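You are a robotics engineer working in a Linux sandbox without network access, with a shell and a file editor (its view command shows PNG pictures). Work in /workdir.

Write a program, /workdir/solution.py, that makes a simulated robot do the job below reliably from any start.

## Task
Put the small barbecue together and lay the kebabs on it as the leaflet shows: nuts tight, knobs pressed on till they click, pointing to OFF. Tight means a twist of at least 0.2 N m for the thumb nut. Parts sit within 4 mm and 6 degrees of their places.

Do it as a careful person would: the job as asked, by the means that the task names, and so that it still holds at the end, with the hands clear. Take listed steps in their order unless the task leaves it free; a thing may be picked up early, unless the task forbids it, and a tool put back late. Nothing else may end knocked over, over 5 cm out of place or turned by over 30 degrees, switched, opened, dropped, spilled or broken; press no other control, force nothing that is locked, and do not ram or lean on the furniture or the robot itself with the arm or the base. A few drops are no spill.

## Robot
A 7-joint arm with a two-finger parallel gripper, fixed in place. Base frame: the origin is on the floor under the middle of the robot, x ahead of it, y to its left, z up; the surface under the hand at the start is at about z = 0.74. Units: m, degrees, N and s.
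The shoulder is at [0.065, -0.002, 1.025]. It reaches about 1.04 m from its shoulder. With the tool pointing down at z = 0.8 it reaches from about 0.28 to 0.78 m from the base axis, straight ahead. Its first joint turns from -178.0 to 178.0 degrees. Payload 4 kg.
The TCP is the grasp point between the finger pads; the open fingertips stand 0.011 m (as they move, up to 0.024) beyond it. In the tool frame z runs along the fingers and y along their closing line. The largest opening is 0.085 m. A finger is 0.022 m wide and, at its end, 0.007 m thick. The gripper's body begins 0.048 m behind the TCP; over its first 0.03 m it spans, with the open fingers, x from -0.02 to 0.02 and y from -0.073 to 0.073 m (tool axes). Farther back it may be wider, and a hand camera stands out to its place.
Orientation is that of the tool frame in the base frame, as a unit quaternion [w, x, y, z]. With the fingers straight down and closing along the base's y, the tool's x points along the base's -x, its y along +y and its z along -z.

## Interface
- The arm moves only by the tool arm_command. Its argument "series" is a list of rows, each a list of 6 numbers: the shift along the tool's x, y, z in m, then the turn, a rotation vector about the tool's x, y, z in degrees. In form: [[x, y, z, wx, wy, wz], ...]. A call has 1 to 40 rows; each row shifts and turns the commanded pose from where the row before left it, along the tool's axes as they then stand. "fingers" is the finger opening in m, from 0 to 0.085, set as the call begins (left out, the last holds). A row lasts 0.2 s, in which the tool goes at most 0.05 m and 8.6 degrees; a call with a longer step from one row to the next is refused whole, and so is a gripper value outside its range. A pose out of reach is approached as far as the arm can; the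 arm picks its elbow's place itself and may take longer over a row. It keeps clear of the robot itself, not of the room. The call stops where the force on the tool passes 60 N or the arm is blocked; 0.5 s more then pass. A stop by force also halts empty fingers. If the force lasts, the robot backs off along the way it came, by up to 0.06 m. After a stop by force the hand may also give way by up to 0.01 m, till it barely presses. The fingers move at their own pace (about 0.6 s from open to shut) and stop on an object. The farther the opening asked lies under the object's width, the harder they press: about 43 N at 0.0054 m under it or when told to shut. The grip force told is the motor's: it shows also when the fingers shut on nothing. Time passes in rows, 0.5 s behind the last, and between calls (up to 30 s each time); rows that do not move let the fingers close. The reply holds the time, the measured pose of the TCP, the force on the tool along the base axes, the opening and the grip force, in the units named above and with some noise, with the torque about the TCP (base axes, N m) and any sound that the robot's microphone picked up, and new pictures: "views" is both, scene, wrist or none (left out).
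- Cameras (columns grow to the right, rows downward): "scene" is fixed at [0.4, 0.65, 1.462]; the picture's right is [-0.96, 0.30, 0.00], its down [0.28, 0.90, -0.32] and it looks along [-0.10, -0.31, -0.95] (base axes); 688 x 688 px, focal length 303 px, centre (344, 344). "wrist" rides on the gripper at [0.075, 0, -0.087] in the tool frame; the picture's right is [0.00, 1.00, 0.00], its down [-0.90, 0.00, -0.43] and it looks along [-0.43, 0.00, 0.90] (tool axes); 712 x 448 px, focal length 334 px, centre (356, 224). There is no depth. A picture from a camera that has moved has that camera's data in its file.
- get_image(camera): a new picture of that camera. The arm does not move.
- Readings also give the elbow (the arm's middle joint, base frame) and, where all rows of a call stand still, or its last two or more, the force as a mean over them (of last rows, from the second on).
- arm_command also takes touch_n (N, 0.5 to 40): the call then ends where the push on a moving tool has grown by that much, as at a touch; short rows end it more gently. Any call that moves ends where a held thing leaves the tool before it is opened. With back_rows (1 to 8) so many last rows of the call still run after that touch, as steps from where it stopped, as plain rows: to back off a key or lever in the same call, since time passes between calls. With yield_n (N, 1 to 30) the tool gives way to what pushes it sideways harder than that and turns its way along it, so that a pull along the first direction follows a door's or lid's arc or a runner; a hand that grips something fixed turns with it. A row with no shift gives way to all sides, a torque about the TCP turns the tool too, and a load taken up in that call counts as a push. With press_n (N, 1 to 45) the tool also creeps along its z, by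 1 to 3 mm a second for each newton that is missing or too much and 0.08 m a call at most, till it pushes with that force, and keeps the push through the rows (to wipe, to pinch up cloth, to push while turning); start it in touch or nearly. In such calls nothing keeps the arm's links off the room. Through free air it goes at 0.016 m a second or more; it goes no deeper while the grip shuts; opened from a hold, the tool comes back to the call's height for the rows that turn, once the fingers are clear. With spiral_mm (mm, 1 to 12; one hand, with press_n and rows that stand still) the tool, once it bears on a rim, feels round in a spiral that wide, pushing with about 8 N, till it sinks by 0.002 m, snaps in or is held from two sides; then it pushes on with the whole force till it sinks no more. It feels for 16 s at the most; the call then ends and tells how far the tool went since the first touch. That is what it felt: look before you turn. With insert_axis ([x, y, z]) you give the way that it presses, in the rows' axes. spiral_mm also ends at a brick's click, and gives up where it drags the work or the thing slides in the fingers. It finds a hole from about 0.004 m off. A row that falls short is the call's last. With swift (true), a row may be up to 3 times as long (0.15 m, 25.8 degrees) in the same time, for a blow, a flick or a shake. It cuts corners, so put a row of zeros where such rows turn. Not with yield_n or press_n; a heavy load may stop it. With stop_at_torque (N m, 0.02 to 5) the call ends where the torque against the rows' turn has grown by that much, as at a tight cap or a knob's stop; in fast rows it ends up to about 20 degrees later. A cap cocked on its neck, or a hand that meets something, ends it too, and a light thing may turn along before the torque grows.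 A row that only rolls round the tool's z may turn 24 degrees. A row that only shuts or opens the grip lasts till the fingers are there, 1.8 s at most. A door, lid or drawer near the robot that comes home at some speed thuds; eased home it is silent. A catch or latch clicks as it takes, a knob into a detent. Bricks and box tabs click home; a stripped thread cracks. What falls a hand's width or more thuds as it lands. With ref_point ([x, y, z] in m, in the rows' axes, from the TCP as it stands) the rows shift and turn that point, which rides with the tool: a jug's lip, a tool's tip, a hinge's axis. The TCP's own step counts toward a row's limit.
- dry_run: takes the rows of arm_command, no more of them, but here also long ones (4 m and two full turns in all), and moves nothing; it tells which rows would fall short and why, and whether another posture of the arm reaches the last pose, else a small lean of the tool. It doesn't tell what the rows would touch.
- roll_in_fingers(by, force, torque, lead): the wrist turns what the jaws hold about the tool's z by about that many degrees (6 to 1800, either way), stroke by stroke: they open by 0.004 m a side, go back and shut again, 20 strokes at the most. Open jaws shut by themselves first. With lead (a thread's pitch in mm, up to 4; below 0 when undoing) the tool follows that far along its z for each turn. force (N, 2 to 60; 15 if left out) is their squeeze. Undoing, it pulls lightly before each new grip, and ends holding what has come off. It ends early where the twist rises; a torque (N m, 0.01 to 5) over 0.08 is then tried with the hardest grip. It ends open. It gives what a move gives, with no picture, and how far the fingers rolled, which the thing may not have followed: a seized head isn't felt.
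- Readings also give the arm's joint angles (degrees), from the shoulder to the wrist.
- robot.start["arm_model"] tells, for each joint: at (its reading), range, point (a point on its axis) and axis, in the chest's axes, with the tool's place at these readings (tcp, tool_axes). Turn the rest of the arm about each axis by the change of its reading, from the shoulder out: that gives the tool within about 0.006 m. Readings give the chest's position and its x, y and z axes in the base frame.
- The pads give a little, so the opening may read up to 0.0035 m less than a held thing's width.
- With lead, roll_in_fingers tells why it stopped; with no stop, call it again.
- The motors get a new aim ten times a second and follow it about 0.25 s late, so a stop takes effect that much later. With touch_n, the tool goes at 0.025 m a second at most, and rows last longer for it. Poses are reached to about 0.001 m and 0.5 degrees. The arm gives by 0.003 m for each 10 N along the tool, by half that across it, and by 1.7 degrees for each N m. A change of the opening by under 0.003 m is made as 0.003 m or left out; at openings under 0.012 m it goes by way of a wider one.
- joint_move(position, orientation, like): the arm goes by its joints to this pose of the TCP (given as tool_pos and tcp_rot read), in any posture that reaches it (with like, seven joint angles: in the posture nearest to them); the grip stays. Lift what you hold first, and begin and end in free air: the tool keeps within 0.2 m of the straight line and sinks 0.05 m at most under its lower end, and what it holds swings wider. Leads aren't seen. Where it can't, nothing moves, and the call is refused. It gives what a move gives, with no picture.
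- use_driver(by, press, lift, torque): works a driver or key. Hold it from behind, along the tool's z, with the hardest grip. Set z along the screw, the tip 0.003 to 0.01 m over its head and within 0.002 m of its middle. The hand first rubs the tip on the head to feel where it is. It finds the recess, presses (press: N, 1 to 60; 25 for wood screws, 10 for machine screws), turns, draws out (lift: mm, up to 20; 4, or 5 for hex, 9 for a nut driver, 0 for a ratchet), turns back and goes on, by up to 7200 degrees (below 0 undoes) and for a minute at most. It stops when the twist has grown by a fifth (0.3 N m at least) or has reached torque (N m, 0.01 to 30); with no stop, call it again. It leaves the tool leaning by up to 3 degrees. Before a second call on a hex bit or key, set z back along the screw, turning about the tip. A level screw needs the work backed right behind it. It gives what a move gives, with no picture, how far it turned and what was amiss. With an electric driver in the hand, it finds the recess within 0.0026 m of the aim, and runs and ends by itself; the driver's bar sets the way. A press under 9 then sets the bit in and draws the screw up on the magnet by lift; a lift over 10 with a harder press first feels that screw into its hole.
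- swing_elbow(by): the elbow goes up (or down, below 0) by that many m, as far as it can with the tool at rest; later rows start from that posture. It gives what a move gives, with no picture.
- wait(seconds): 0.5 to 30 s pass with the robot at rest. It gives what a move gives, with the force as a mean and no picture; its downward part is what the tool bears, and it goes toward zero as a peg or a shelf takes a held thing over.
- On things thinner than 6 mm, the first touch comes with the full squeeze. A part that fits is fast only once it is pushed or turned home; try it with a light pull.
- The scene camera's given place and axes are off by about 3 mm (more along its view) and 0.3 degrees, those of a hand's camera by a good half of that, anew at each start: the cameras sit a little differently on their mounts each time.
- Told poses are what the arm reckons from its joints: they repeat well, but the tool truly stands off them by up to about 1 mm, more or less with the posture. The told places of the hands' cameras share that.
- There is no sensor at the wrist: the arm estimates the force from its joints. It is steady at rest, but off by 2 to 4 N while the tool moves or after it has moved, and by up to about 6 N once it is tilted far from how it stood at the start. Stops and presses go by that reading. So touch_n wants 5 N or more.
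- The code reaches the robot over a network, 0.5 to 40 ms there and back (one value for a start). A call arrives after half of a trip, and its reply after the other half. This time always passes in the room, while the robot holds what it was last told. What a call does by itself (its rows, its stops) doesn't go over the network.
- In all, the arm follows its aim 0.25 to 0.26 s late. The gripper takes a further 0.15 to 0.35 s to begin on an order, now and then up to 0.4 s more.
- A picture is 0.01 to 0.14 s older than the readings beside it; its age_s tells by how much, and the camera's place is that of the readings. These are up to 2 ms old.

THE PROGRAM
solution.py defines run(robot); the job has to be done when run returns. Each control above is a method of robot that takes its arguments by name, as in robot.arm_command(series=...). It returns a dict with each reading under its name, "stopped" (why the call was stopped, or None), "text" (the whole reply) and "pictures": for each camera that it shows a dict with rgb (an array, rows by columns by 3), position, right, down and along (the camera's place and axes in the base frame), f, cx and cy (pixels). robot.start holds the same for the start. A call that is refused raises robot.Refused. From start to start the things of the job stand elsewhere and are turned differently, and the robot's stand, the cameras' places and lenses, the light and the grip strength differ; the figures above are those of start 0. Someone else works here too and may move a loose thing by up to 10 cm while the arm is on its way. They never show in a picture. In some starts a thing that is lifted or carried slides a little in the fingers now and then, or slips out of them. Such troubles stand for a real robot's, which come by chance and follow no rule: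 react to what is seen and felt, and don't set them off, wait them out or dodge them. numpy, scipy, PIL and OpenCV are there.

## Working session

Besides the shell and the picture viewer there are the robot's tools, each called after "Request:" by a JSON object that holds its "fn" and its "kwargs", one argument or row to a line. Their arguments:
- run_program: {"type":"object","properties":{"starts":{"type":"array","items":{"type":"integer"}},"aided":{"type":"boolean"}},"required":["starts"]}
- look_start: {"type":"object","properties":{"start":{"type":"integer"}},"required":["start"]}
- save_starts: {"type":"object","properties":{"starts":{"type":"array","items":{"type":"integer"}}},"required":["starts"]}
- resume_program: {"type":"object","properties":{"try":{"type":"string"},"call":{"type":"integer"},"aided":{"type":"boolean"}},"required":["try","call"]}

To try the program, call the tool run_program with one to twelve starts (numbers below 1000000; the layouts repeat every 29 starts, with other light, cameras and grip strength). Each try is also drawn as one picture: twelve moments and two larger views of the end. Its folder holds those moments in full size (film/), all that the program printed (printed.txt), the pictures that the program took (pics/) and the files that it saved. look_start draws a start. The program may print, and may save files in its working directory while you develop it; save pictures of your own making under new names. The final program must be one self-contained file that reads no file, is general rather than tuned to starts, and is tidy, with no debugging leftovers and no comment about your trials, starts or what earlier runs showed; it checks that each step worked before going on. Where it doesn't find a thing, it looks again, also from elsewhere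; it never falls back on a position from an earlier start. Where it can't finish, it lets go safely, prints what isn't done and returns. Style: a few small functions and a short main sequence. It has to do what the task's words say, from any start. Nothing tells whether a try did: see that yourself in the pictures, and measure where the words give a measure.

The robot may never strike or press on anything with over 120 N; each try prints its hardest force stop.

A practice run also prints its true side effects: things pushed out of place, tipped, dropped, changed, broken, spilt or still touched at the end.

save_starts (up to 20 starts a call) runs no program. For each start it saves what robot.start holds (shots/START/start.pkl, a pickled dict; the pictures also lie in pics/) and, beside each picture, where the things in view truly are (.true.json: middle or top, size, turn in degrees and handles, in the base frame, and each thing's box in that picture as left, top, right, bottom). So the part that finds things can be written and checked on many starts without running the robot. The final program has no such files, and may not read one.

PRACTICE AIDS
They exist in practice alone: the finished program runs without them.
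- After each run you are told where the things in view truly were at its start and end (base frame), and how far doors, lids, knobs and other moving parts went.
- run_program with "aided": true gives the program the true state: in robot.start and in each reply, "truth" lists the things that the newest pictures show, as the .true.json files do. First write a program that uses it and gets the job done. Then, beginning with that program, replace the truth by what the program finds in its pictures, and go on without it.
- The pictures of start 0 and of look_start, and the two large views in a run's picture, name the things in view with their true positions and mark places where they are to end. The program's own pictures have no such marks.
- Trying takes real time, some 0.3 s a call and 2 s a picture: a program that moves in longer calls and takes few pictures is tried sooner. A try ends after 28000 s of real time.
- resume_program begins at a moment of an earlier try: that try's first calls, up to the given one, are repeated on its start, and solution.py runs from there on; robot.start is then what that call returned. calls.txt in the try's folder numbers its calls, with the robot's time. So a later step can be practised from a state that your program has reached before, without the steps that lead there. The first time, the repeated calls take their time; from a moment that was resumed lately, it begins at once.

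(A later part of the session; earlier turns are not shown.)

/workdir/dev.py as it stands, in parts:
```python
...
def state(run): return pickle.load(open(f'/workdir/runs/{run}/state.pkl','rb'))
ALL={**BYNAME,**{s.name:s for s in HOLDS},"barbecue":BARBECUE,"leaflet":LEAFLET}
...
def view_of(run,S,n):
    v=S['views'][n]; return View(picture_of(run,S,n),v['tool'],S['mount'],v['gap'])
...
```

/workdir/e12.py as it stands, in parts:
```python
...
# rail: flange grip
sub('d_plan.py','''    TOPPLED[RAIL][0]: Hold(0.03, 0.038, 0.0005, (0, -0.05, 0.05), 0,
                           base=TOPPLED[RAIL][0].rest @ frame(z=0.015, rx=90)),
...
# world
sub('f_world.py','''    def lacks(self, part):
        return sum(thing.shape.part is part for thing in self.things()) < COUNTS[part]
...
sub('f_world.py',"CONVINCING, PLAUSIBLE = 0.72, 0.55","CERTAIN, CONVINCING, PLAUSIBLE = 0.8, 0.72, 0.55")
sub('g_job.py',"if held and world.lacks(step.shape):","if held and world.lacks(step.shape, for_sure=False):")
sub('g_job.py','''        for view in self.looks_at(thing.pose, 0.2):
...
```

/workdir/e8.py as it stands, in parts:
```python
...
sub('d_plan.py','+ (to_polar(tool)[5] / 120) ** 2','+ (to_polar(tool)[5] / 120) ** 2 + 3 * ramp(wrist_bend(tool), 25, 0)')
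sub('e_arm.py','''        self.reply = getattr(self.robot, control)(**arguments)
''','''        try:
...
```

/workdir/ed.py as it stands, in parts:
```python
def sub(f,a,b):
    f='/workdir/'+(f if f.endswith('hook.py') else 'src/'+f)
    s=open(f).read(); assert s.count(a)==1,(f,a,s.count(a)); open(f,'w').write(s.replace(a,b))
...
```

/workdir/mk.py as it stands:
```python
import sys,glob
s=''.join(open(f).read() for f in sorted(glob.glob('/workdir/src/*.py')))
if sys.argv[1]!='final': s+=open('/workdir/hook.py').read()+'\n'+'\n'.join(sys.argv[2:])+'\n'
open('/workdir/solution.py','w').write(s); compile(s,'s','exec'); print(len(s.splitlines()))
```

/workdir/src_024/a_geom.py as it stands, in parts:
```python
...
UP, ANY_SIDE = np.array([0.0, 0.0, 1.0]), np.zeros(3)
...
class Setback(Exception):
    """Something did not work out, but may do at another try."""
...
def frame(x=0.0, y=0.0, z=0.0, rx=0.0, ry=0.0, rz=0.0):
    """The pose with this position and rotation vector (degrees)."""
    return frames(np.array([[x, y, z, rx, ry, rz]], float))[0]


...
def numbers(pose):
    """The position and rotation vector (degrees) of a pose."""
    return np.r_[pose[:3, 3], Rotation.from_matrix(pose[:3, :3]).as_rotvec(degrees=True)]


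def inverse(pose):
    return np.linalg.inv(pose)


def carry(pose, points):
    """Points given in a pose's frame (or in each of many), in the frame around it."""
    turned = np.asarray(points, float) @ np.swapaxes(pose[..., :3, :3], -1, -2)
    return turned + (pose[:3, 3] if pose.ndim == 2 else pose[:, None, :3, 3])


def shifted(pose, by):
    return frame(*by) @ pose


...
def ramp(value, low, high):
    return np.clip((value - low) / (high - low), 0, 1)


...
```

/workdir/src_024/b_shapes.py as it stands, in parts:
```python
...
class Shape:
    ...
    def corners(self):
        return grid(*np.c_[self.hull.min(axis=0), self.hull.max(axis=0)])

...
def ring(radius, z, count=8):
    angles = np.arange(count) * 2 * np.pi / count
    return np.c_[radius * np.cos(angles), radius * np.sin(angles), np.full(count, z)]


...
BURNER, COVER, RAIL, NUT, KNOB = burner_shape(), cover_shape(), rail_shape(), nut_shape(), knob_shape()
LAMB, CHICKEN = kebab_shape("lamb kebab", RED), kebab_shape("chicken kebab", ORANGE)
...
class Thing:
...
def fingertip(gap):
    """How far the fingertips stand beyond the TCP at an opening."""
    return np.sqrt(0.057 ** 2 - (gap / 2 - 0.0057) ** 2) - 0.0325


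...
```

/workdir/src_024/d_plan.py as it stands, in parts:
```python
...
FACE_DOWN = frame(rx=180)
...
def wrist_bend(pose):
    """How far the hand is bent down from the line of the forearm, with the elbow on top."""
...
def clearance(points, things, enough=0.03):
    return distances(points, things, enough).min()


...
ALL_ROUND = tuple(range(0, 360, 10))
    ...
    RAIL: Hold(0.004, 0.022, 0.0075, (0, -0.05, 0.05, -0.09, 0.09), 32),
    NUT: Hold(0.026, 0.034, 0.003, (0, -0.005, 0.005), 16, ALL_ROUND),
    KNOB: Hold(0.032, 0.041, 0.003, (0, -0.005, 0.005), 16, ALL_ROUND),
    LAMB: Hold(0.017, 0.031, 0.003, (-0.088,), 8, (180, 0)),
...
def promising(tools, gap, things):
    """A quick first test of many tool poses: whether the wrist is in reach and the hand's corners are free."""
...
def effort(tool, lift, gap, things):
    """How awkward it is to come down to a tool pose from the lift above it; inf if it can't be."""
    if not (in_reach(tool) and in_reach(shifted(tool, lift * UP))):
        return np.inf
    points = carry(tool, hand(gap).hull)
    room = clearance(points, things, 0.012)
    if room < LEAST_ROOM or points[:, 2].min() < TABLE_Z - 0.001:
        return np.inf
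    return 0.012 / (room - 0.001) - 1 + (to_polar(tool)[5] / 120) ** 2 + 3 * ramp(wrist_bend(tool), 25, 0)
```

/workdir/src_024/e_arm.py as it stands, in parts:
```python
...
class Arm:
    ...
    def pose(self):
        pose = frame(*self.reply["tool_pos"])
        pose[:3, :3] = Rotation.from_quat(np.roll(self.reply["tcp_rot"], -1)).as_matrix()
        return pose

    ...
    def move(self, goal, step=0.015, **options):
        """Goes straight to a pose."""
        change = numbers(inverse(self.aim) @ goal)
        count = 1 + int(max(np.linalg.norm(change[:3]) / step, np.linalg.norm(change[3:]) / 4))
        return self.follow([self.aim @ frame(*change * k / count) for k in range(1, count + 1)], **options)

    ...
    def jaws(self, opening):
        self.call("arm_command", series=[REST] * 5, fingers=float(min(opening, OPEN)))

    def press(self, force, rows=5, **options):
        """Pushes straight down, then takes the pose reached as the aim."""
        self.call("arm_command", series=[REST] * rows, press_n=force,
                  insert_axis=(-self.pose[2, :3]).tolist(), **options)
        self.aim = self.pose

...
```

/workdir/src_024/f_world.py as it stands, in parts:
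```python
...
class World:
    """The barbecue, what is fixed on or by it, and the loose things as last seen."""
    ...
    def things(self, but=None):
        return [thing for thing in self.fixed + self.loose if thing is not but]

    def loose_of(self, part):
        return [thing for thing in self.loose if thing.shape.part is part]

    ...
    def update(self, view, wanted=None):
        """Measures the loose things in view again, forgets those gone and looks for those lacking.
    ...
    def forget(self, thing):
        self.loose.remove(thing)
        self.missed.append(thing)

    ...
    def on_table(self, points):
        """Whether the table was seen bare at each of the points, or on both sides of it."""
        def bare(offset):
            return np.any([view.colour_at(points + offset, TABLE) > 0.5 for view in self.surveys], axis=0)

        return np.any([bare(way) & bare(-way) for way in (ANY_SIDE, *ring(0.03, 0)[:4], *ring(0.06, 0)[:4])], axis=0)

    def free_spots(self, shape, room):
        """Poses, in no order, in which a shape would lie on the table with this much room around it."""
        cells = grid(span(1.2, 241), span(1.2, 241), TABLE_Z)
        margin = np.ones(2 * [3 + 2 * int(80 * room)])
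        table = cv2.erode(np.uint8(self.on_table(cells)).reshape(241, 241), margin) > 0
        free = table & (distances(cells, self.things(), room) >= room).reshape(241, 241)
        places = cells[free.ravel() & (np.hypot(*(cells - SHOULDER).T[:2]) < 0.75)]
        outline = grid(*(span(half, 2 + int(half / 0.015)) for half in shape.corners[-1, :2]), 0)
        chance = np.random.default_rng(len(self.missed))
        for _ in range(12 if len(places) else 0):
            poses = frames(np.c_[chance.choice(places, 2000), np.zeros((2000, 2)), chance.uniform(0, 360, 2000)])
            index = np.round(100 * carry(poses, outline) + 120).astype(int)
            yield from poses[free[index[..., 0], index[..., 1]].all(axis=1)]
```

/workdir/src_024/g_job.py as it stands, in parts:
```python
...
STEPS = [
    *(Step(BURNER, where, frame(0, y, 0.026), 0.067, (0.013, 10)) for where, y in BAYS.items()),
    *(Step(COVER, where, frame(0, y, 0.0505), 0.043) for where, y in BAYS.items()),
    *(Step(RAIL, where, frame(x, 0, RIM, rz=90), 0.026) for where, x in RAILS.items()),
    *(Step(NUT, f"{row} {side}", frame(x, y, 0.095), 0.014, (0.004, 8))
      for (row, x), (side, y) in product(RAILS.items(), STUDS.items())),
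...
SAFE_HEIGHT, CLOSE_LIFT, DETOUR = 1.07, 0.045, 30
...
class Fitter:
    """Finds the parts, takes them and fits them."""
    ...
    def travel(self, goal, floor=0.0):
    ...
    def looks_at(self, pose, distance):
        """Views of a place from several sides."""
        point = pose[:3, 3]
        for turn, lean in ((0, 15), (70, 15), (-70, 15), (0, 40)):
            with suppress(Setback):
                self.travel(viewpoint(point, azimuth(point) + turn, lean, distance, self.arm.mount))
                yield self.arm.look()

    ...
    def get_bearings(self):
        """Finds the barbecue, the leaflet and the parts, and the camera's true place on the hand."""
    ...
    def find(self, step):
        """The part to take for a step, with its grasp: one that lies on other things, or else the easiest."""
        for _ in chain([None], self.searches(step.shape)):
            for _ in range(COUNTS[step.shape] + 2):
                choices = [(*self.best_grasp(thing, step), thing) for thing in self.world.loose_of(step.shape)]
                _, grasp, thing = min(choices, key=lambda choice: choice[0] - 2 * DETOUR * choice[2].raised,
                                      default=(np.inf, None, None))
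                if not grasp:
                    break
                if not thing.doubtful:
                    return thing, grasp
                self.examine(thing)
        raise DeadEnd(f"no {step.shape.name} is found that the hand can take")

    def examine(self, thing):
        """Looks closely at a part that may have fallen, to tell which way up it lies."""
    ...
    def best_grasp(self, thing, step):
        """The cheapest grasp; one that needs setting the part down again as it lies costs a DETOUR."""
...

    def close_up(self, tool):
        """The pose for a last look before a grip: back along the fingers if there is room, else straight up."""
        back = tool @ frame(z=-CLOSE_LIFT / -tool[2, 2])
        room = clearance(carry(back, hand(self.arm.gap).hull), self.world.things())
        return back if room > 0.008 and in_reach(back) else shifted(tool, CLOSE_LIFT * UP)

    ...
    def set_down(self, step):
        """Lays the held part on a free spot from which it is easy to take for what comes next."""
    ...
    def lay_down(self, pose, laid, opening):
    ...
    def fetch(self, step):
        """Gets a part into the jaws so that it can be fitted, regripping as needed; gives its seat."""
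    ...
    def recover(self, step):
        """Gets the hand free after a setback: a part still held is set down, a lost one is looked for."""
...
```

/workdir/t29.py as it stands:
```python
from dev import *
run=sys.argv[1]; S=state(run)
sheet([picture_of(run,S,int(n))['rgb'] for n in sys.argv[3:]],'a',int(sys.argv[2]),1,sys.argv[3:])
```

```bash
cd /workdir && python3 lg.py 024_start188 934 975 ; cat src/b_shapes.py | sed -n 1,400p
```

```text
934.0 #267 arm_ 5 {'fingers': 0.085} p[0.3548,0.221,0.9369] F[2.5,1.4,0.5] g0.0852/0.0
934.0 confirm front left thumb nut
934.0 fit 268 barbecue [0.1,-0.2,-0.1,0.0,0.0,-0.0] 0.92
934.0 fit 268 thumb nut [0.2,0.3,-0.2,-0.2,0.0,-0.0] 0.99
934.0 do front right thumb nut
934.0 pick front right thumb nut
934.0 find front right thumb nut
934.0 found thumb nut [442.9,-43.2,740.0,0.0,0.0,0.0] grasp [-0.9,-9.4,31.6,20.6,2.5,-57.7] 11.7
939.9 #269 arm_ 24 {} p[0.4424,-0.0532,0.9121] F[2.1,0.7,0.7] g0.0852/0.1
943.4 #270 join 0 {'position': [0.4421969049871614,-0.05290781759726639,0.9118544682473624],'orientation': [-0.1713660549672204,0.8603614619488026,-0.479564672611816,-0.020725703390055885],'like': [-23.705060648698467,30.0,0.0,80.
943.4 find front right thumb nut
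943.4 found thumb nut [443.1,-43.4,740.0,0.0,0.0,0.0] grasp [-0.9,-9.4,31.6,20.6,2.5,-57.7] 11.7
946.0 #272 arm_ 5 {'fingers': 0.034} p[0.4425,-0.053,0.9117] F[1.3,1.1,2.5] g0.0336/0.1
947.3 #273 arm_ 4 {} p[0.4359,-0.0683,0.8362] F[1.4,-0.9,2.0] g0.0336/0.1
948.3 #274 arm_ 2 {} p[0.436,-0.0681,0.8166] F[0.1,0.2,1.7] g0.0336/0.0
949.6 #276 arm_ 3 {} p[0.4421,-0.0526,0.8017] F[0.3,0.4,0.8] g0.0336/0.0
951.8 #277 arm_ 8 {'touch_n': 10} p[0.442,-0.0533,0.772] F[2.5,1.3,2.2] g0.0336/0.1
953.1 #278 arm_ 5 {'fingers': 0.0} p[0.4423,-0.0529,0.7712] F[3.8,-0.3,3.1] g0.0/32.8 stopped in row 3: the held thing left the tool;
953.1 SETBACK in pick the jaws did not get it
953.1 recover front right thumb nut
955.2 #279 arm_ 5 {'fingers': 0.034} p[0.4419,-0.053,0.7713] F[2.8,-1.4,2.3] g0.034/0.1
957.2 #280 arm_ 7 {} p[0.4422,-0.0535,0.8509] F[2.5,-0.2,1.0] g0.034/0.0
959.3 #281 arm_ 5 {'fingers': 0.085} p[0.4424,-0.0536,0.8511] F[2.4,-0.1,1.0] g0.0852/0.1
959.3 pick front right thumb nut
959.3 find front right thumb nut
959.3 track_down
963.4 #283 arm_ 14 {} p[0.4528,-0.0454,0.9628] F[2.2,0.1,0.7] g0.0852/0.1
964.2 #284 join 0 {'position': [0.4530351775861307,-0.04528127193285325,0.9629602146622884],'orientation': [0.007181665316756782,0.9898592175275438,-0.05646473954598647,0.13014947693725296],'like': [-6.6097500631301145,30.0,0.0,80
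966.0 #286 arm_ 5 {} p[0.3541,-0.0334,0.9626] F[2.3,-0.2,1.7] g0.0852/0.1
966.8 #287 join 0 {'position': [0.35400350641863026,-0.0336481955083445,0.9628602146622887],'orientation': [0.007181466959453315,0.9898311541175098,-0.05696302063012955,0.13014579190815354],'like': [-6.557510912272516,30.0,0.0,80.
969.0 #289 arm_ 8 {} p[0.4686,0.0845,0.9628] F[1.4,-0.4,0.8] g0.0852/0.0
970.2 #290 join 0 {'position': [0.46825817693799204,0.08425490058489732,0.9629602146622885],'orientation': [0.006682150445660431,0.9899269403520081,-0.05646863851569541,0.12965837610782113],'like': [15.763263043995424,30.0,0.0,80.
973.9 #292 arm_ 15 {} p[0.439,-0.1748,0.9632] F[2.2,1.4,1.4] g0.0852/0.0
973.9 track_down
# ---------------------------------------------------------------- what the things look like

COLOURS = TABLE, STEEL, DARK, BRASS, RED, ORANGE, GREEN, GLARE = range(8)


@dataclass(eq=False)
class Shape:
    """A thing's edges and coloured spots (to see it) and its boxes (to keep clear of it)."""
    name: str
    period: float = 360                 # the turn about z after which it looks the same
    edge_rows: list = field(default_factory=list)
    spot_rows: list = field(default_factory=list)
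    boxes: list = field(default_factory=list)
    colour_needed: tuple = (0.5, 0.78)  # the colour scores that count as none and as full
    rest: np.ndarray = field(default_factory=frame)     # of a toppled part: its own frame in the shape's
    then: "Shape" = None                # of a toppled part: what a quarter turn makes of it
    favour: float = 0.0                 # how much worse than another shape it may suit and yet be believed

    @property
    def part(self):
        return self.then.part if self.then else self

    def line(self, a, b, count=4, facing=UP, radius=0.0):
        """A straight edge that shows from the side it faces; a rounded one stands out by its radius."""
        a, b = np.array(a, float), np.array(b, float)
        along = (b - a) / np.linalg.norm(b - a)
        for share in (np.arange(count) + 0.5) / count:
            self.edge_rows.append([*(a + share * (b - a)), *along, *facing, radius])

    def rod(self, a, b, count, radius):
        for side in SIDES:
            self.line(a, b, count, ANY_SIDE, side * radius)

    def block(self, xs, half, zs, rounding, counts):
        """The outline of a block with rounded edges, seen from above; counts go along x and y."""
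        low, high = np.array([xs[0], -half, zs[0]]) + rounding, np.array([xs[1], half, zs[1]]) - rounding
        corners = np.array([low, (high[0], low[1], 0), high, (low[0], high[1], 0)]) * (1, 1, 0)
        for a, b, count in zip(corners, np.roll(corners, -1, axis=0), 2 * counts):
            outward = np.cross(b - a, UP) / np.linalg.norm(b - a)
            self.line(a + low[2] * UP, b + low[2] * UP, count, outward, -rounding)
            self.line(a + high[2] * UP, b + high[2] * UP, count, -outward, -rounding)

    def outline(self, xs, ys, z, counts=(4, 4)):
        for x, y in zip(xs, ys):
            self.line((xs[0], y, z), (xs[1], y, z), counts[0])
            self.line((x, ys[0], z), (x, ys[1], z), counts[1])

    def circle(self, x, y, z, radius, count=12, side=0):
        """A level circle; with side 1 or -1 only the half toward or away from the eye shows."""
        for angle in np.arange(count) * 2 * np.pi / count:
            out = np.array([np.cos(angle), np.sin(angle), 0])
            self.edge_rows.append([*((x, y, z) + radius * out), -out[1], out[0], 0,
                                   *(side * out if side else UP), 0])

    def trace(self, points, count, facing=ANY_SIDE):
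        """Edges from each of the part's own points to the next, as the part lies in this shape."""
        points = carry(self.rest, points)
            self.line(a, b, count, self.rest[:3, :3] @ facing)

    def paint(self, points, colour, weight):
        """Spots that have a colour or, with a negative weight, must not have it."""
        self.spot_rows += [[*point, colour, weight / len(points)] for point in points]

    def box(self, xs, ys, zs):
        self.boxes.append(np.sort([xs, ys, zs], axis=1).T)

    @cached_property
    def edges(self):
        return np.array(self.edge_rows)

    @cached_property
    def spots(self):
        return np.array(self.spot_rows)

    @cached_property
    def alone(self):
        """The same shape where anything may lie behind it and the hand may shade it."""
        return replace(self, spot_rows=[spot for spot in self.spot_rows if spot[4] > 0], colour_needed=(0.1, 0.45))

    @cached_property
    def corners(self):
        return grid(*np.c_[self.hull.min(axis=0), self.hull.max(axis=0)])

    @cached_property
    def hull(self):
        """Points over the surface of the boxes."""
        return np.vstack([box_points(box) for box in self.boxes])


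def box_points(box):
    step = np.clip(np.median(box[1] - box[0]) / 3, 0.007, 0.025)
    points = grid(*(np.linspace(a, b, 2 + int((b - a) / step)) for a, b in box.T))
    return points[(np.isclose(points, box[0]) | np.isclose(points, box[1])).any(axis=1)]


def ring(radius, z, count=8):
    angles = np.arange(count) * 2 * np.pi / count
    return np.c_[radius * np.cos(angles), radius * np.sin(angles), np.full(count, z)]


def span(half, count=None):
    return np.linspace(-half, half, count or 2)


RIM, STUD_TOP, STEM_TOP = 0.085, 0.103, 0.054
RAILS = {"back": 0.093, "front": -0.093}
STUDS = {"left": 0.138, "right": -0.138}
BAYS = {"left": 0.062, "right": -0.062}
STEM_X = -0.138


def barbecue_shape():
    shape = Shape("barbecue")
    shape.outline(span(0.1047), span(0.16), RIM, (14, 22))
    shape.outline(span(0.0816), span(0.1487), RIM, (12, 20))
    shape.outline((-0.1748, -0.1047), span(0.1198), 0.0398, (6, 16))
    for x, y in product(RAILS.values(), STUDS.values()):
        shape.rod((x, y, RIM + 0.005), (x, y, STUD_TOP - 0.002), 2, 0.003)
    for y in BAYS.values():
        shape.rod((STEM_X, y, 0.042), (STEM_X, y, STEM_TOP - 0.002), 2, 0.003)
        for end, side in product(SIDES, SIDES):
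            ends = (end * 0.063, end * 0.0816)
            shape.outline(ends, (y + side * 0.0289, y + side * 0.0331), 0.0604, (2, 1))
            shape.outline(ends, (y + side * 0.0133, y + side * 0.0259), 0.0505, (2, 1))
    shape.paint(np.vstack([grid(span(0.093), span(0.12, 7), RIM),
                           grid(span(0.07, 4), span(0.154), RIM)]), DARK, 2)
    shape.paint(grid((-0.165, -0.15), span(0.105, 6), 0.04), STEEL, 1)
    shape.paint(grid((-0.165, -0.15), span(0.105, 6), 0.04), DARK, -0.5)
    shape.paint(np.vstack([grid(0.125, span(0.15, 5), RIM), grid(span(0.1, 4), span(0.18), RIM),
                           grid(-0.19, span(0.11, 4), 0.04)]), DARK, -1)
    shape.paint(np.vstack([grid(-0.19, span(0.11, 4), 0.04), grid(-0.16, span(0.14), 0.04)]), TABLE, 1)
    for side in SIDES:
        shape.box((side * 0.0815, side * 0.105), span(0.16), (0, RIM))
        shape.box(span(0.105), (side * 0.149, side * 0.16), (0, RIM))
        for y in BAYS.values():
            shape.box((side * 0.063, side * 0.082), (y - 0.033, y + 0.033), (0, 0.026))
            for wing in SIDES:
                shape.box((side * 0.063, side * 0.082), (y + wing * 0.011, y + wing * 0.033), (0, 0.05))
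                shape.box((side * 0.063, side * 0.082), (y + wing * 0.026, y + wing * 0.033), (0, 0.0605))
    shape.box(span(0.105), span(0.16), (0, 0.014))
    shape.box((-0.175, -0.105), span(0.12), (0, 0.04))
    shape.box(span(0.09), span(0.178), (0, 0.004))
    shape.box((0.105, 0.131), span(0.007), (0.02, 0.045))
    for x, y in product(RAILS.values(), STUDS.values()):
        shape.box(x + span(0.003), y + span(0.003), (RIM + 0.001, STUD_TOP))
    for y in BAYS.values():
        shape.box(STEM_X + span(0.003), y + span(0.003), (0.041, STEM_TOP))
    return shape


def leaflet_shape():
    """The frame lies in the middle of the front's lower edge; the front leans back."""
    shape, top = Shape("leaflet"), np.array([0.14, 0, 0.265])
    shape.line((0, -0.21, 0), (0, 0.21, 0), 20)
    for y in span(0.21):
        shape.line((0, y, 0), (0, y, 0) + top / 2, 8)
    front = np.vstack([grid(0, span(0.2, 7), 0) + share * top for share in (0.04, 0.2, 0.36)])
    shape.paint(front, STEEL, 1)
    shape.paint(np.vstack([grid(-0.012, span(0.2, 7), 0), grid(-0.005, span(0.225), 0)]), TABLE, 1)
    for share in np.arange(0, 1, 0.1):
        shape.box((share * top[0], 0.195), span(0.212), (0, (share + 0.1) * top[2]))
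    return shape


def burner_shape():
    shape = Shape("burner tube", 180)
    for end in SIDES:
        shape.outline((end * 0.0646, end * 0.0788), span(0.0093), 0.02, (3, 5))
    shape.rod((-0.06, 0, 0.0105), (0.06, 0, 0.0105), 12, 0.0086)
    shape.paint(grid(span(0.073, 9), span(0.004), 0.017), BRASS, 2)
    shape.paint(np.vstack([grid(span(0.06, 5), span(0.016), 0.01), grid(span(0.09), 0, 0.01)]), BRASS, -1)
    shape.box(span(0.0795), span(0.01), (0, 0.02))
    return shape


def cover_shape():
    shape, eave, ridge = Shape("flame cover", 180), 0.0141, 0.0273
    shape.line((-0.0795, 0, ridge), (0.0795, 0, ridge), 10)
    for side in SIDES:
        shape.line((-0.0795, side * 0.025, eave), (0.0795, side * 0.025, eave), 14)
        for x in span(0.0795):
            shape.line((x, side * 0.025, eave), (x, 0, ridge), 5)
    shape.paint(grid(span(0.072, 7), span(0.017), 0.018), STEEL, 2)
    shape.paint(np.vstack([grid(span(0.07, 5), span(0.033), eave),
                           grid(span(0.089), span(0.012), 0.02)]), STEEL, -1.5)
    shape.box(span(0.08), span(0.025), (0, 0.02))
    shape.box(span(0.08), span(0.012), (0.02, ridge))
    return shape


def rail_shape():
    shape = Shape("skewer rail", 180)
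    shape.outline(span(0.152), span(0.011), 0.004, (22, 4))
    for side in SIDES:
        shape.circle(side * 0.138, 0, 0.004, 0.0038, 8)
        for x in (0.014, 0.036, 0.064, 0.086, 0.098):
            shape.line((side * x, -0.002, 0.03), (side * x, 0.002, 0.03), 1)
        for x in (0.02, 0.03, 0.07, 0.08):
            shape.line((side * x, -0.002, 0.019), (side * x, 0.002, 0.019), 1)
        for x in (-0.05, 0, 0.05):
            shape.line((x - 0.014, side * 0.002, 0.03), (x + 0.014, side * 0.002, 0.03), 3)
    ends = grid((-0.147, -0.125, -0.11, 0.11, 0.125, 0.147), span(0.005), 0.004)
    shape.paint(np.vstack([ends, grid(span(0.08, 5), span(0.006), 0.004)]), STEEL, 2)
    shape.paint(np.vstack([grid(span(0.14, 7), span(0.019), 0.004),
                           grid(span(0.162), span(0.004), 0.004)]), STEEL, -1.5)
    shape.box(span(0.152), span(0.011), (0, 0.004))
    shape.box(span(0.098), span(0.002), (0.004, 0.03))
    return shape


def nut_shape():
    shape = Shape("thumb nut", 1)
    shape.circle(0, 0, 0.016, 0.003, 16)
    shape.circle(0, 0, 0.0155, 0.0127, 24, side=-1)
    shape.circle(0, 0, 0.016, 0.012, 24, side=1)
    shape.paint(ring(0.008, 0.016), BRASS, 2)
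    shape.paint(ring(0.021, 0.012, 12), BRASS, -1)
    shape.box(span(0.012), span(0.012), (0, 0.016))
    return shape


def knob_shape():
    """The white mark points along -x."""
    shape = Shape("gas knob")
    shape.circle(0, 0, 0.0202, 0.015, 24, side=-1)
    shape.circle(0, 0, 0.0005, 0.0158, 24, side=1)
    shape.circle(0, 0, 0.021, 0.0143, 12, side=1)
    shape.outline((-0.0135, -0.002), span(0.0017), 0.0213, (6, 2))
    shape.paint(np.delete(ring(0.01, 0.021), 4, axis=0), RED, 2)
    shape.paint(grid((-0.011, -0.008, -0.005), 0, 0.021), RED, -0.5)
    shape.paint(ring(0.026, 0.01, 12), RED, -1)
    shape.box(span(0.015), span(0.015), (0, 0.021))
    return shape


def kebab_shape(name, meat):
    """The handle lies toward -x."""
    shape, cubes = Shape(name), np.arange(4) * 0.034 - 0.017
    shape.block((-0.146, -0.0769), 0.0088, (0.0034, 0.0207), 0.0034, (8, 5))
    shape.outline((-0.07, -0.036), span(0.0037), 0.013, (6, 0))
    shape.outline((0.11, 0.142), span(0.0037), 0.013, (4, 0))
    for x in cubes:
        shape.block(x + span(0.0133), 0.0128, (0, 0.024), 0.006, (3, 3))
    shape.paint(grid(np.r_[cubes - 0.005, cubes + 0.005], span(0.005), 0.024), meat, 2)
    shape.paint(grid(cubes + 0.017, span(0.005), 0.023), GREEN, 0.5)
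    shape.paint(grid((-0.137, -0.12, -0.1, -0.084), span(0.003), 0.02), ORANGE, 1)
    shape.paint(grid((-0.062, -0.045, 0.12), 0, 0.013), meat, -0.5)
    shape.box((-0.146, -0.076), span(0.009), (0.003, 0.021))
    shape.box((-0.076, 0.146), span(0.004), (0.011, 0.013))
    shape.box((-0.03, 0.104), span(0.013), (0, 0.024))
    return shape


def tray_shape():
    shape = Shape("tray", 180)
    for side in SIDES:
        shape.line((-0.145, side * 0.1125, 0.012), (0.145, side * 0.1125, 0.012), 12)
        shape.line((side * 0.16, -0.1, 0.012), (side * 0.16, 0.1, 0.012), 10)
        shape.box(span(0.16), (side * 0.108, side * 0.1125), (0, 0.012))
        shape.box((side * 0.155, side * 0.16), span(0.1125), (0, 0.012))
    shape.box(span(0.16), span(0.1125), (0, 0.003))
    border = np.vstack([grid(span(0.14, 6), span(0.102), 0.004), grid(span(0.151), span(0.052, 3), 0.004)])
    shape.paint(border, TABLE, -1)
    shape.paint(np.vstack([border, grid(span(0.12, 4), span(0.052, 3), 0.004)]), STEEL, 1)
    shape.paint(np.vstack([grid(span(0.14, 6), span(0.125), 0.01), grid(span(0.172), span(0.09, 4), 0.01)]),
                TABLE, 1.5)
    return shape


BARBECUE, LEAFLET, TRAY = barbecue_shape(), leaflet_shape(), tray_shape()
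BURNER, COVER, RAIL, NUT, KNOB = burner_shape(), cover_shape(), rail_shape(), nut_shape(), knob_shape()
LAMB, CHICKEN = kebab_shape("lamb kebab", RED), kebab_shape("chicken kebab", ORANGE)
COUNTS = {TRAY: 1, LAMB: 2, CHICKEN: 2, COVER: 2, RAIL: 2, BURNER: 2, KNOB: 2, NUT: 4}


def toppled(then, name, turn, outline, period=360):
    """The shape of a part that is turned so; the outline is points of the part that span it."""
    points = carry(turn, outline)
    low, high = points.min(axis=0), points.max(axis=0)
    half, middle = (high - low) / 2, (high + low) / 2
    shape = Shape(f"{then.part.name} {name}", period, rest=shifted(turn, half * UP - middle), then=then)
    shape.box(span(half[0]), span(half[1]), (0, 2 * half[2]))
    return shape


def paint_all(shape, colour):
    """Gives a shape one colour, which the table around it does not have."""
    half = shape.corners[-1] * (1, 1, 0.5)
    shape.paint(grid(span(0.6 * half[0], 5), span(0.35 * half[1]), 1.4 * half[2]), colour, 2)
    shape.paint(np.vstack([grid(span(half[0], 4), span(half[1] + 0.01), half[2]),
                           grid(span(half[0] + 0.01), 0, half[2])]), colour, -1)


def toppled_burners():
    """A burner is rolled by standing it on end and laying it down another way."""
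    standing = toppled(BURNER, "on end", frame(ry=-90), BURNER.corners)
    rolled = [toppled(standing, "rolled", frame(rx=roll), BURNER.corners) for roll in (90, 180, 270)]
    return standing, [replace(shape, edge_rows=BURNER.edge_rows, spot_rows=BURNER.spot_rows) for shape in rolled]


def toppled_covers():
    profile = np.array([(0, -0.025, 0), (0, -0.025, 0.0141), (0, 0, 0.0273), (0, 0.025, 0.0141), (0, 0.025, 0)])
    ends = [profile + (x, 0, 0) for x in span(0.0795)]
    standing = toppled(COVER, "on end", frame(ry=-90), np.vstack(ends))
    over = toppled(standing, "overturned", frame(rx=152.2), np.vstack(ends))
    over.favour = 0.1
    paint_all(over, STEEL)
    inside = [end * (1, 0.97, 0.96) for end in ends]
    for end in inside:
        over.trace(end[1:4], 5)
    for line in np.swapaxes(inside, 0, 1)[::2]:
        over.trace(line, 12)
    return standing, over


def toppled_rail():
    base = np.array([(-0.152, -0.011, 0), (0.152, -0.011, 0), (0.152, 0.011, 0), (-0.152, 0.011, 0)])
    tops = [grid(xs, -0.002, 0.03) for xs in ((-0.098, -0.086), (-0.064, -0.036), span(0.014), (0.036, 0.064),
                                              (0.086, 0.098))]
    base, outline = base[[0, 1, 2, 3, 0]], np.vstack([base, base + 0.004 * UP, grid(0, span(0.002), 0.03)])
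    shape = toppled(RAIL, "on its side", frame(rx=-109.1), outline)
    shape.trace(base[:2], 20)
    shape.trace(base[:2] + 0.004 * UP, 20)
    for top in tops:
        shape.trace(top, 3)
    for x in span(0.098):
        shape.trace([(x, -0.002, 0.012), (x, -0.002, 0.03)], 3)
    for x, side in product((-0.075, -0.025, 0.025, 0.075), SIDES):
        shape.trace([(x + side * 0.005, -0.002, 0.019), (x + side * 0.011, -0.002, 0.03)], 2)
    shape.paint(carry(shape.rest, np.vstack([grid((-0.091, -0.055, 0, 0.055, 0.091), -0.002, (0.015, 0.024)),
                                             grid(span(0.14, 4), -0.011, 0.002)])), STEEL, 2)
    shape.paint(carry(shape.rest, np.vstack([grid(span(0.12, 6), 0, 0.04), grid(span(0.14, 4), -0.011, -0.012),
                                             grid((-0.14, -0.11, 0.11, 0.14), 0, (0.02, 0.026))])), STEEL, -2)
    return shape


def toppled_rounds(part, colour, *stages):
    """A round part on its side and upside down; each of its stages has a radius, a foot and a top."""
    outline = np.vstack([ring(radius, z, 16) for radius, *zs in stages for z in zs])
    side = toppled(part, "on its side", frame(ry=90), outline)
    over = toppled(side, "overturned", frame(rx=180), outline, 1)
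    (underside, *_), (radius, foot, height) = stages[0], stages[-1]
    for stage, *zs in stages:
        side.rod(*carry(side.rest, np.outer(zs, UP)), 4, stage)
        for z in zs:
            side.trace(ring(stage, z, 16)[5:12], 2)
    side.trace(ring(0.003, 0, 16), 1, -UP)
    paint_all(side, colour)
    over.circle(0, 0, height, 0.003, 24)
    over.circle(0, 0, height, underside, 32)
    over.circle(0, 0, height - foot, radius, 24, side=-1)
    over.paint(ring(0.75 * radius, height - foot), colour, 2)
    over.paint(ring(radius + 0.009, height / 2, 12), colour, -1)
    over.favour = 0.2 * (len(stages) > 1)
    return side, over


(STANDING_BURNER, ROLLED_BURNERS), (STANDING_COVER, OVERTURNED_COVER) = toppled_burners(), toppled_covers()
TOPPLED = {COVER: [OVERTURNED_COVER], RAIL: [toppled_rail()], KNOB: toppled_rounds(KNOB, RED, (0.0156, 0, 0.0205)),
           NUT: toppled_rounds(NUT, BRASS, (0.0069, 0, 0.005), (0.0128, 0.005, 0.016))}


@dataclass(eq=False)
class Thing:
    shape: Shape
    pose: np.ndarray
    seen_from: float = np.inf           # the camera's distance when the pose was measured
    doubtful: bool = False              # whether it may lie another way up than it seems to

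    @property
    def raised(self):
        return self.pose[2, 3] > TABLE_Z + 0.005 or slant(self.pose) > 0.1


def fingertip(gap):
    """How far the fingertips stand beyond the TCP at an opening."""
    return np.sqrt(0.057 ** 2 - (gap / 2 - 0.0057) ** 2) - 0.0325


@cache
def hand_shape(gap):
    """The hand in the tool's frame; the first boxes are the fingers."""
    shape, tip, face = Shape("hand"), fingertip(gap), gap / 2
    for side, (half, inner, outer, back, front) in product(SIDES, (
            (0.011, 0, 0.007, -0.0375, -0.0005), (0.0075, 0.005, 0.014, -0.045, -0.009),
            (0.016, 0.002, 0.017, -0.07, -0.041), (0.0135, 0.015, 0.036, -0.08, -0.048))):
        shape.box(span(half), (side * (face + inner), side * (face + outer)), (tip + back, tip + front))
    shape.box(span(0.02), span(min(0.073, face + 0.05)), (-0.095, -0.048))
    shape.box((-0.053, 0.04), span(0.04), (-0.135, -0.085))
    shape.box((0.04, 0.095), span(0.015), (-0.12, -0.078))
    shape.box((0.04, 0.08), span(0.047), (-0.175, -0.13))
    shape.box(span(0.046), span(0.046), (-0.35, -0.135))
    return shape


def hand(gap):
    return hand_shape(round(float(np.clip(gap, 0, OPEN)), 3))
```

```bash
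cd /workdir && python3 t29.py 024_start188 2 271 275 282 285
```

```text
(no output)
```

View /workdir/v/a.png

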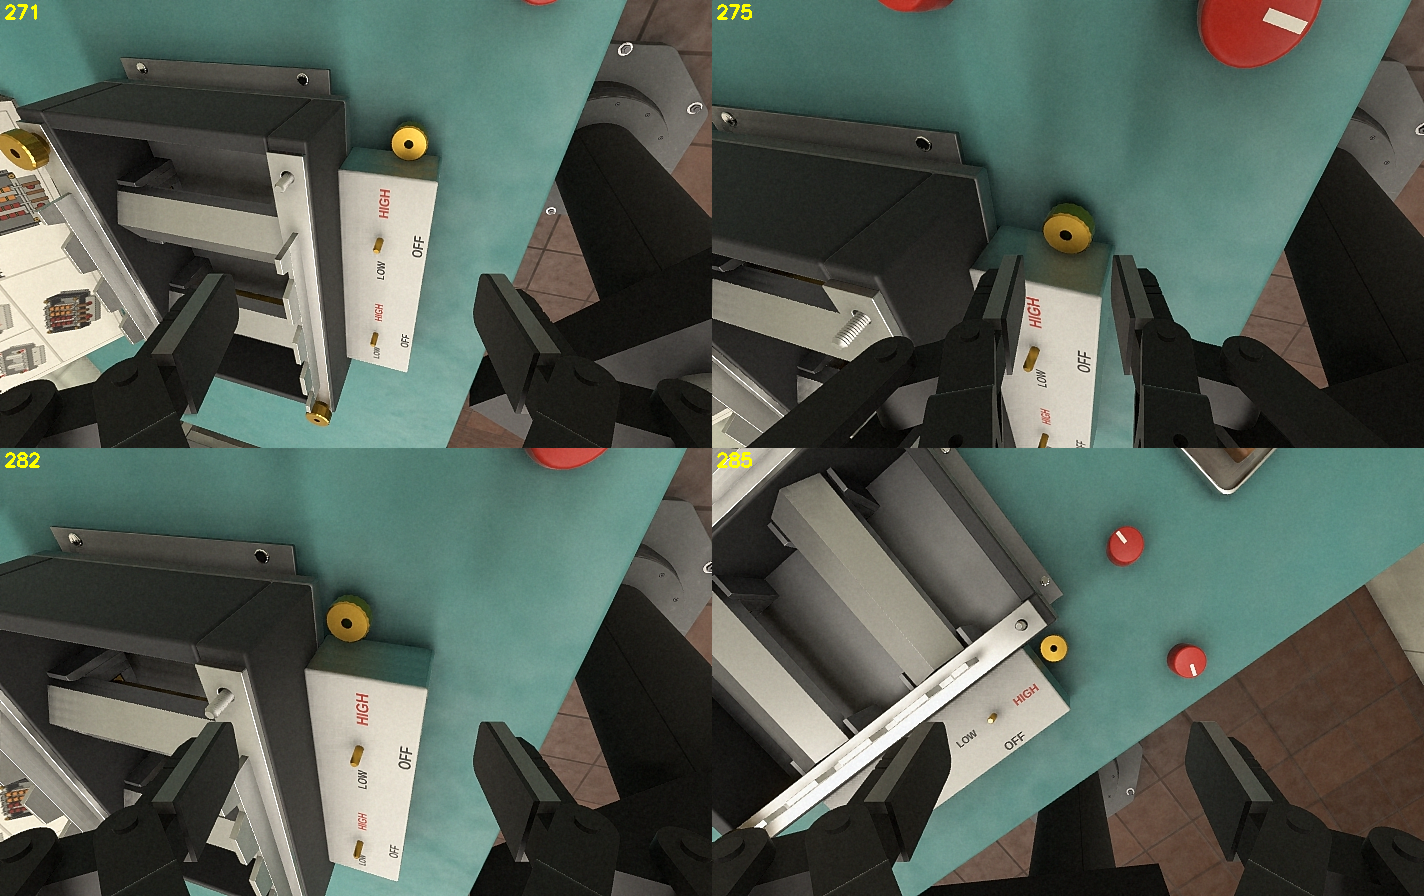

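```bash
cd /workdir && cat > e13.py <<'EOF'
from ed import *
sub('d_plan.py','''(0, -0.005, 0.005), 16, ALL_ROUND),
    KNOB''','''(0, -0.005, 0.005), 8, ALL_ROUND),
    KNOB''')
sub('d_plan.py','''0.041, 0.003, (0, -0.005, 0.005), 16, ALL_ROUND)''','''0.041, 0.003, (0, -0.005, 0.005), 8, ALL_ROUND)''')
sub('d_plan.py',''' + 3 * ramp(wrist_bend(tool), 25, 0)

''',''' + 3 * ramp(wrist_bend(tool), 25, 0)


def best_touch(thing, way, things):
    """The most upright pose, in a part's frame, in which the shut fingers can rest on it and slide it that way."""
    top = frame(*carry(thing.pose, thing.shape.corners[-1] * UP))
    choices = sorted(product((0, 0.06, 0.12), ALL_ROUND, range(-24, 25, 6), (0, -8, 8)),
                     key=lambda choice: 80 * choice[0] + abs(choice[2]) + abs(choice[3]))
    tools = np.array([shifted(top, share * way) @ frame(rz=turn) @ frame(rx=roll, ry=lean) @ FACE_DOWN
                      for share, turn, lean, roll in choices]) @ frame(z=-fingertip(0))
    for tool in tools[promising(tools, 0, things)]:
        if all(effort(shifted(tool, share * way), CLOSE_LIFT, 0, things) < np.inf for share in (0, 0.5, 1)):
            return inverse(thing.pose) @ tool
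    return None

''')
sub('g_job.py','''                if not grasp:
                    break
                if not thing.doubtful:
                    return thing, grasp
                self.examine(thing)
''','''                if not thing:
                    break
                if thing.doubtful:
                    self.examine(thing)
                elif grasp:
                    return thing, grasp
                elif self.slide_clear(thing):
                    raise Setback("it lay cornered and had to be slid into the open")
                else:
                    break
''')
sub('g_job.py','''    def close_up(self, tool):''','''    def slide_clear(self, thing):
        """Slides a part away from what hems it in, under the shut fingers; tells whether the hand got at it."""
        arm, world = self.arm, self.world
        touches = ((best_touch(thing, way, world.things(but=thing)), way) for way in world.ways_out(thing))
        touch, way = next((choice for choice in touches if choice[0] is not None), (None, None))
        if touch is None or thing.raised or thing.shape in (LAMB, CHICKEN):
            return False
        for view in islice(self.looks_at(thing.pose, 0.22), 1):
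            world.update(view, wanted=thing)
        if thing not in world.loose:
            return False
        arm.jaws(0)
        self.travel(shifted(thing.pose @ touch, 0.01 * UP))
        world.forget(thing)
        if not arm.move(shifted(thing.pose @ touch, -0.006 * UP), 0.002, touch_n=7):
            arm.move(shifted(arm.pose, way), 0.003, press_n=7, insert_axis=arm.downward)
        return True

    def close_up(self, tool):''')
sub('e_arm.py','''    @property
    def polar(self):''','''    @property
    def downward(self):
        return (-self.pose[2, :3]).tolist()

    @property
    def polar(self):''')
sub('e_arm.py','''press_n=force,
                  insert_axis=(-self.pose[2, :3]).tolist(), **options)''','''press_n=force, insert_axis=self.downward, **options)''')
sub('f_world.py','''    def free_spots(self''','''    def ways_out(self, thing):
        """The few shifts over the table that take a thing farthest from all others, the best first."""
        core, others = carry(thing.pose, 0.7 * thing.shape.hull), self.things(but=thing)
        ways = ring(0.05, 0, 16)
        ways = ways[self.on_table(thing.pose[:3, 3] + 1.6 * ways)]
        return sorted(ways, key=lambda way: -np.prod([clearance(core + share * way, others, 0.1)
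                                                      for share in (0.2, 0.5, 1)]))[:3]

    def free_spots(self''')
EOF
python3 e13.py && cat > t32.py <<'EOF'
from dev import *
run='024_start188'
S=state(run); w=World(); w.barbecue=S['barbecue']
w.fixed=[Thing(ALL[a],p) for a,p in S['fixed']]
w.loose=[Thing(ALL[a],p) for a,p in S['loose'] if 'nut' not in a]
ns=sorted(m for m,v in S['views'].items() if v['tool'] is not None)
w.surveys=[view_of(run,S,n) for n in ns[:9]]
f=Fitter.__new__(Fitter); f.world=w
for p in ((.4431,-.0434,.74),(.468,-.033,.74),carry(w.barbecue,(-.118,-.133,0))):
    t=Thing(NUT,frame(*p)); t0=time.time()
    print(carry(inverse(w.barbecue),p).round(3), f.best_grasp(t,STEPS[9])[0])
    for way in w.ways_out(t):
        g=best_touch(t,way,w.things())
        print('  ',(way@w.barbecue[:3,:3]).round(3), None if g is None else (numbers(g@FACE_DOWN)*[1e3,1e3,1e3,1,1,1]).round(1), f.best_grasp(Thing(NUT,shifted(t.pose,way)),STEPS[9])[0], round(time.time()-t0,1))
EOF
python3 t32.py; python3 t31.py
```

```text
[-0.151 -0.134  0.001] inf
   [-0.007 -0.05   0.   ] [ 1.1 -2.8 40.2 -0.  -0.  30. ] 0.47796313710345084 1.5
   [-0.025 -0.043  0.   ] [ 0.  -3.  40.2 -0.  -0.  30. ] 0.4053058200340802 2.1
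   [ 0.013 -0.048  0.   ] [ 2.1 -2.1 40.2 -0.  -0.  30. ] 0.5996204987934948 2.8
[-0.124 -0.138  0.001] inf
   [-0.025 -0.043  0.   ] [-2.2 -1.3 40.1  1.6 -5.9 30. ] 0.4732555920515715 0.7
   [-0.04 -0.03  0.  ] [-1.1 -2.8 40.2 -0.  -0.  30. ] 0.47330912140002585 1.3
   [-0.007 -0.05   0.   ] [-2.2 -1.3 40.1  1.6 -5.9 30. ] 0.658570376809104 2.0
[-0.118 -0.133  0.   ] inf
   [-0.04 -0.03  0.  ] [-4.5 -6.8 40.1  1.6 -5.9 30. ] 1.028847393813713 0.7
   [-0.025 -0.043  0.   ] [-2.2 -7.3 40.1  1.6 -5.9 30. ] 0.5734278660380301 1.3
   [-0.048 -0.013  0.   ] [ -2.4 -12.5  37.9  21.6 -16.   68.8] 2.354176576148897 1.7
3 019_start119 ('knob', [-204.0, -85.0], 4.5, 'roll 8 z 29.8')
4 019_start120 ('knob', [-191.0, -42.0], 2.5, 'roll 0 z 26.6')
6 020_start122 ('knob', [-191.0, -18.0], 2.5, 'roll 0 z 26.6')
7 020_start123 ('knob', [-198.0, -43.0], 8.4, 'roll 8 z 30.6')
9 020_start125 ('knob', [-191.0, -97.0], 9.1, 'roll -7 z 30.6')
11 020_start127 (' nut', [-141.0, 147.0], 3.7, 'roll 0 z 28.4') ('knob', [145.0, -142.0], 7.0, 'roll 8 z 29.8')
12 024_start186 (' nut', [-144.0, 140.0], 8.0, 'roll 0 z 26.9') (' nut', [163.0, 70.0], 3.0, 'roll 0 z 27.8')
14 024_start188 (' nut', [-151.0, -134.0], None, None)
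16 024_start190 ('knob', [-206.0, -108.0], 7.0, 'roll -7 z 29.8')
18 023_start163 ('knob', [-195.0, -43.0], 4.0, 'roll -7 z 29.0') (' nut', [-194.0, 89.0], 2.5, 'roll 0 z 27.0')
23 024_start168 (' nut', [-192.0, 86.0], 2.5, 'roll 0 z 27.0')
24 024_start169 ('knob', [-191.0, 26.0], 2.5, 'roll 0 z 26.6')
26 021_start142 (' nut', [-190.0, -29.0], 3.0, 'roll 0 z 27.8')
27 024_start172 ('knob', [-207.0, -76.0], 3.0, 'roll 0 z 27.4')
[]
```

```bash
cd /workdir && cat > x_slide.py <<'EOF'
def _get(f, step):
    for _ in range(4):
        try: f.fetch(step); print("got", step.shape.name); return True
        except Setback as e: print(e); f.recover(step)
        except DeadEnd as e: print("DEAD", e); return False
def _run(robot):
    f = Fitter(robot); f.get_bearings(); w = f.world
    w.fixed += [Thing(RAIL, w.barbecue @ s.seat) for s in STEPS[4:6]]
    for step, r in ((STEPS[9], .0135), (STEPS[10], .0165)):
        corners = [carry(w.barbecue, (-.105 - r, s * (.12 + r), 0)) for s in (1, -1)]
        t, c = min(product(w.loose_of(step.shape), corners), key=lambda tc: np.linalg.norm(tc[0].pose[:3, 3] - tc[1]))
        for o in w.loose_of(step.shape):
            if o is not t: w.loose.remove(o); w.fixed.append(o)
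        if not _get(f, step): continue
        side = np.sign(carry(inverse(w.barbecue), c)[1])
        try:
            pose = min((w.barbecue @ frame(-.155, side * .17, rz=a) for a in range(0, 360, 10)), key=lambda p: effort(p @ inverse(f.held.pose), .04, .04, w.things()))
            f.lay_down(pose, frame(), f.arm.gap + .008)
            w.ways_out = lambda thing: [(c - thing.pose[:3, 3]) * (1, 1, 0)]
            print("into corner", f.slide_clear(w.loose[-1])); del w.ways_out
            f.recover(step)
            if _get(f, step): f.set_down(step)
        except Setback as e: print("test:", e); f.recover(step)
EOF
python3 mk.py dev "$(cat x_slide.py)" '_state["limit"]=1500'
```

```text
1979
```

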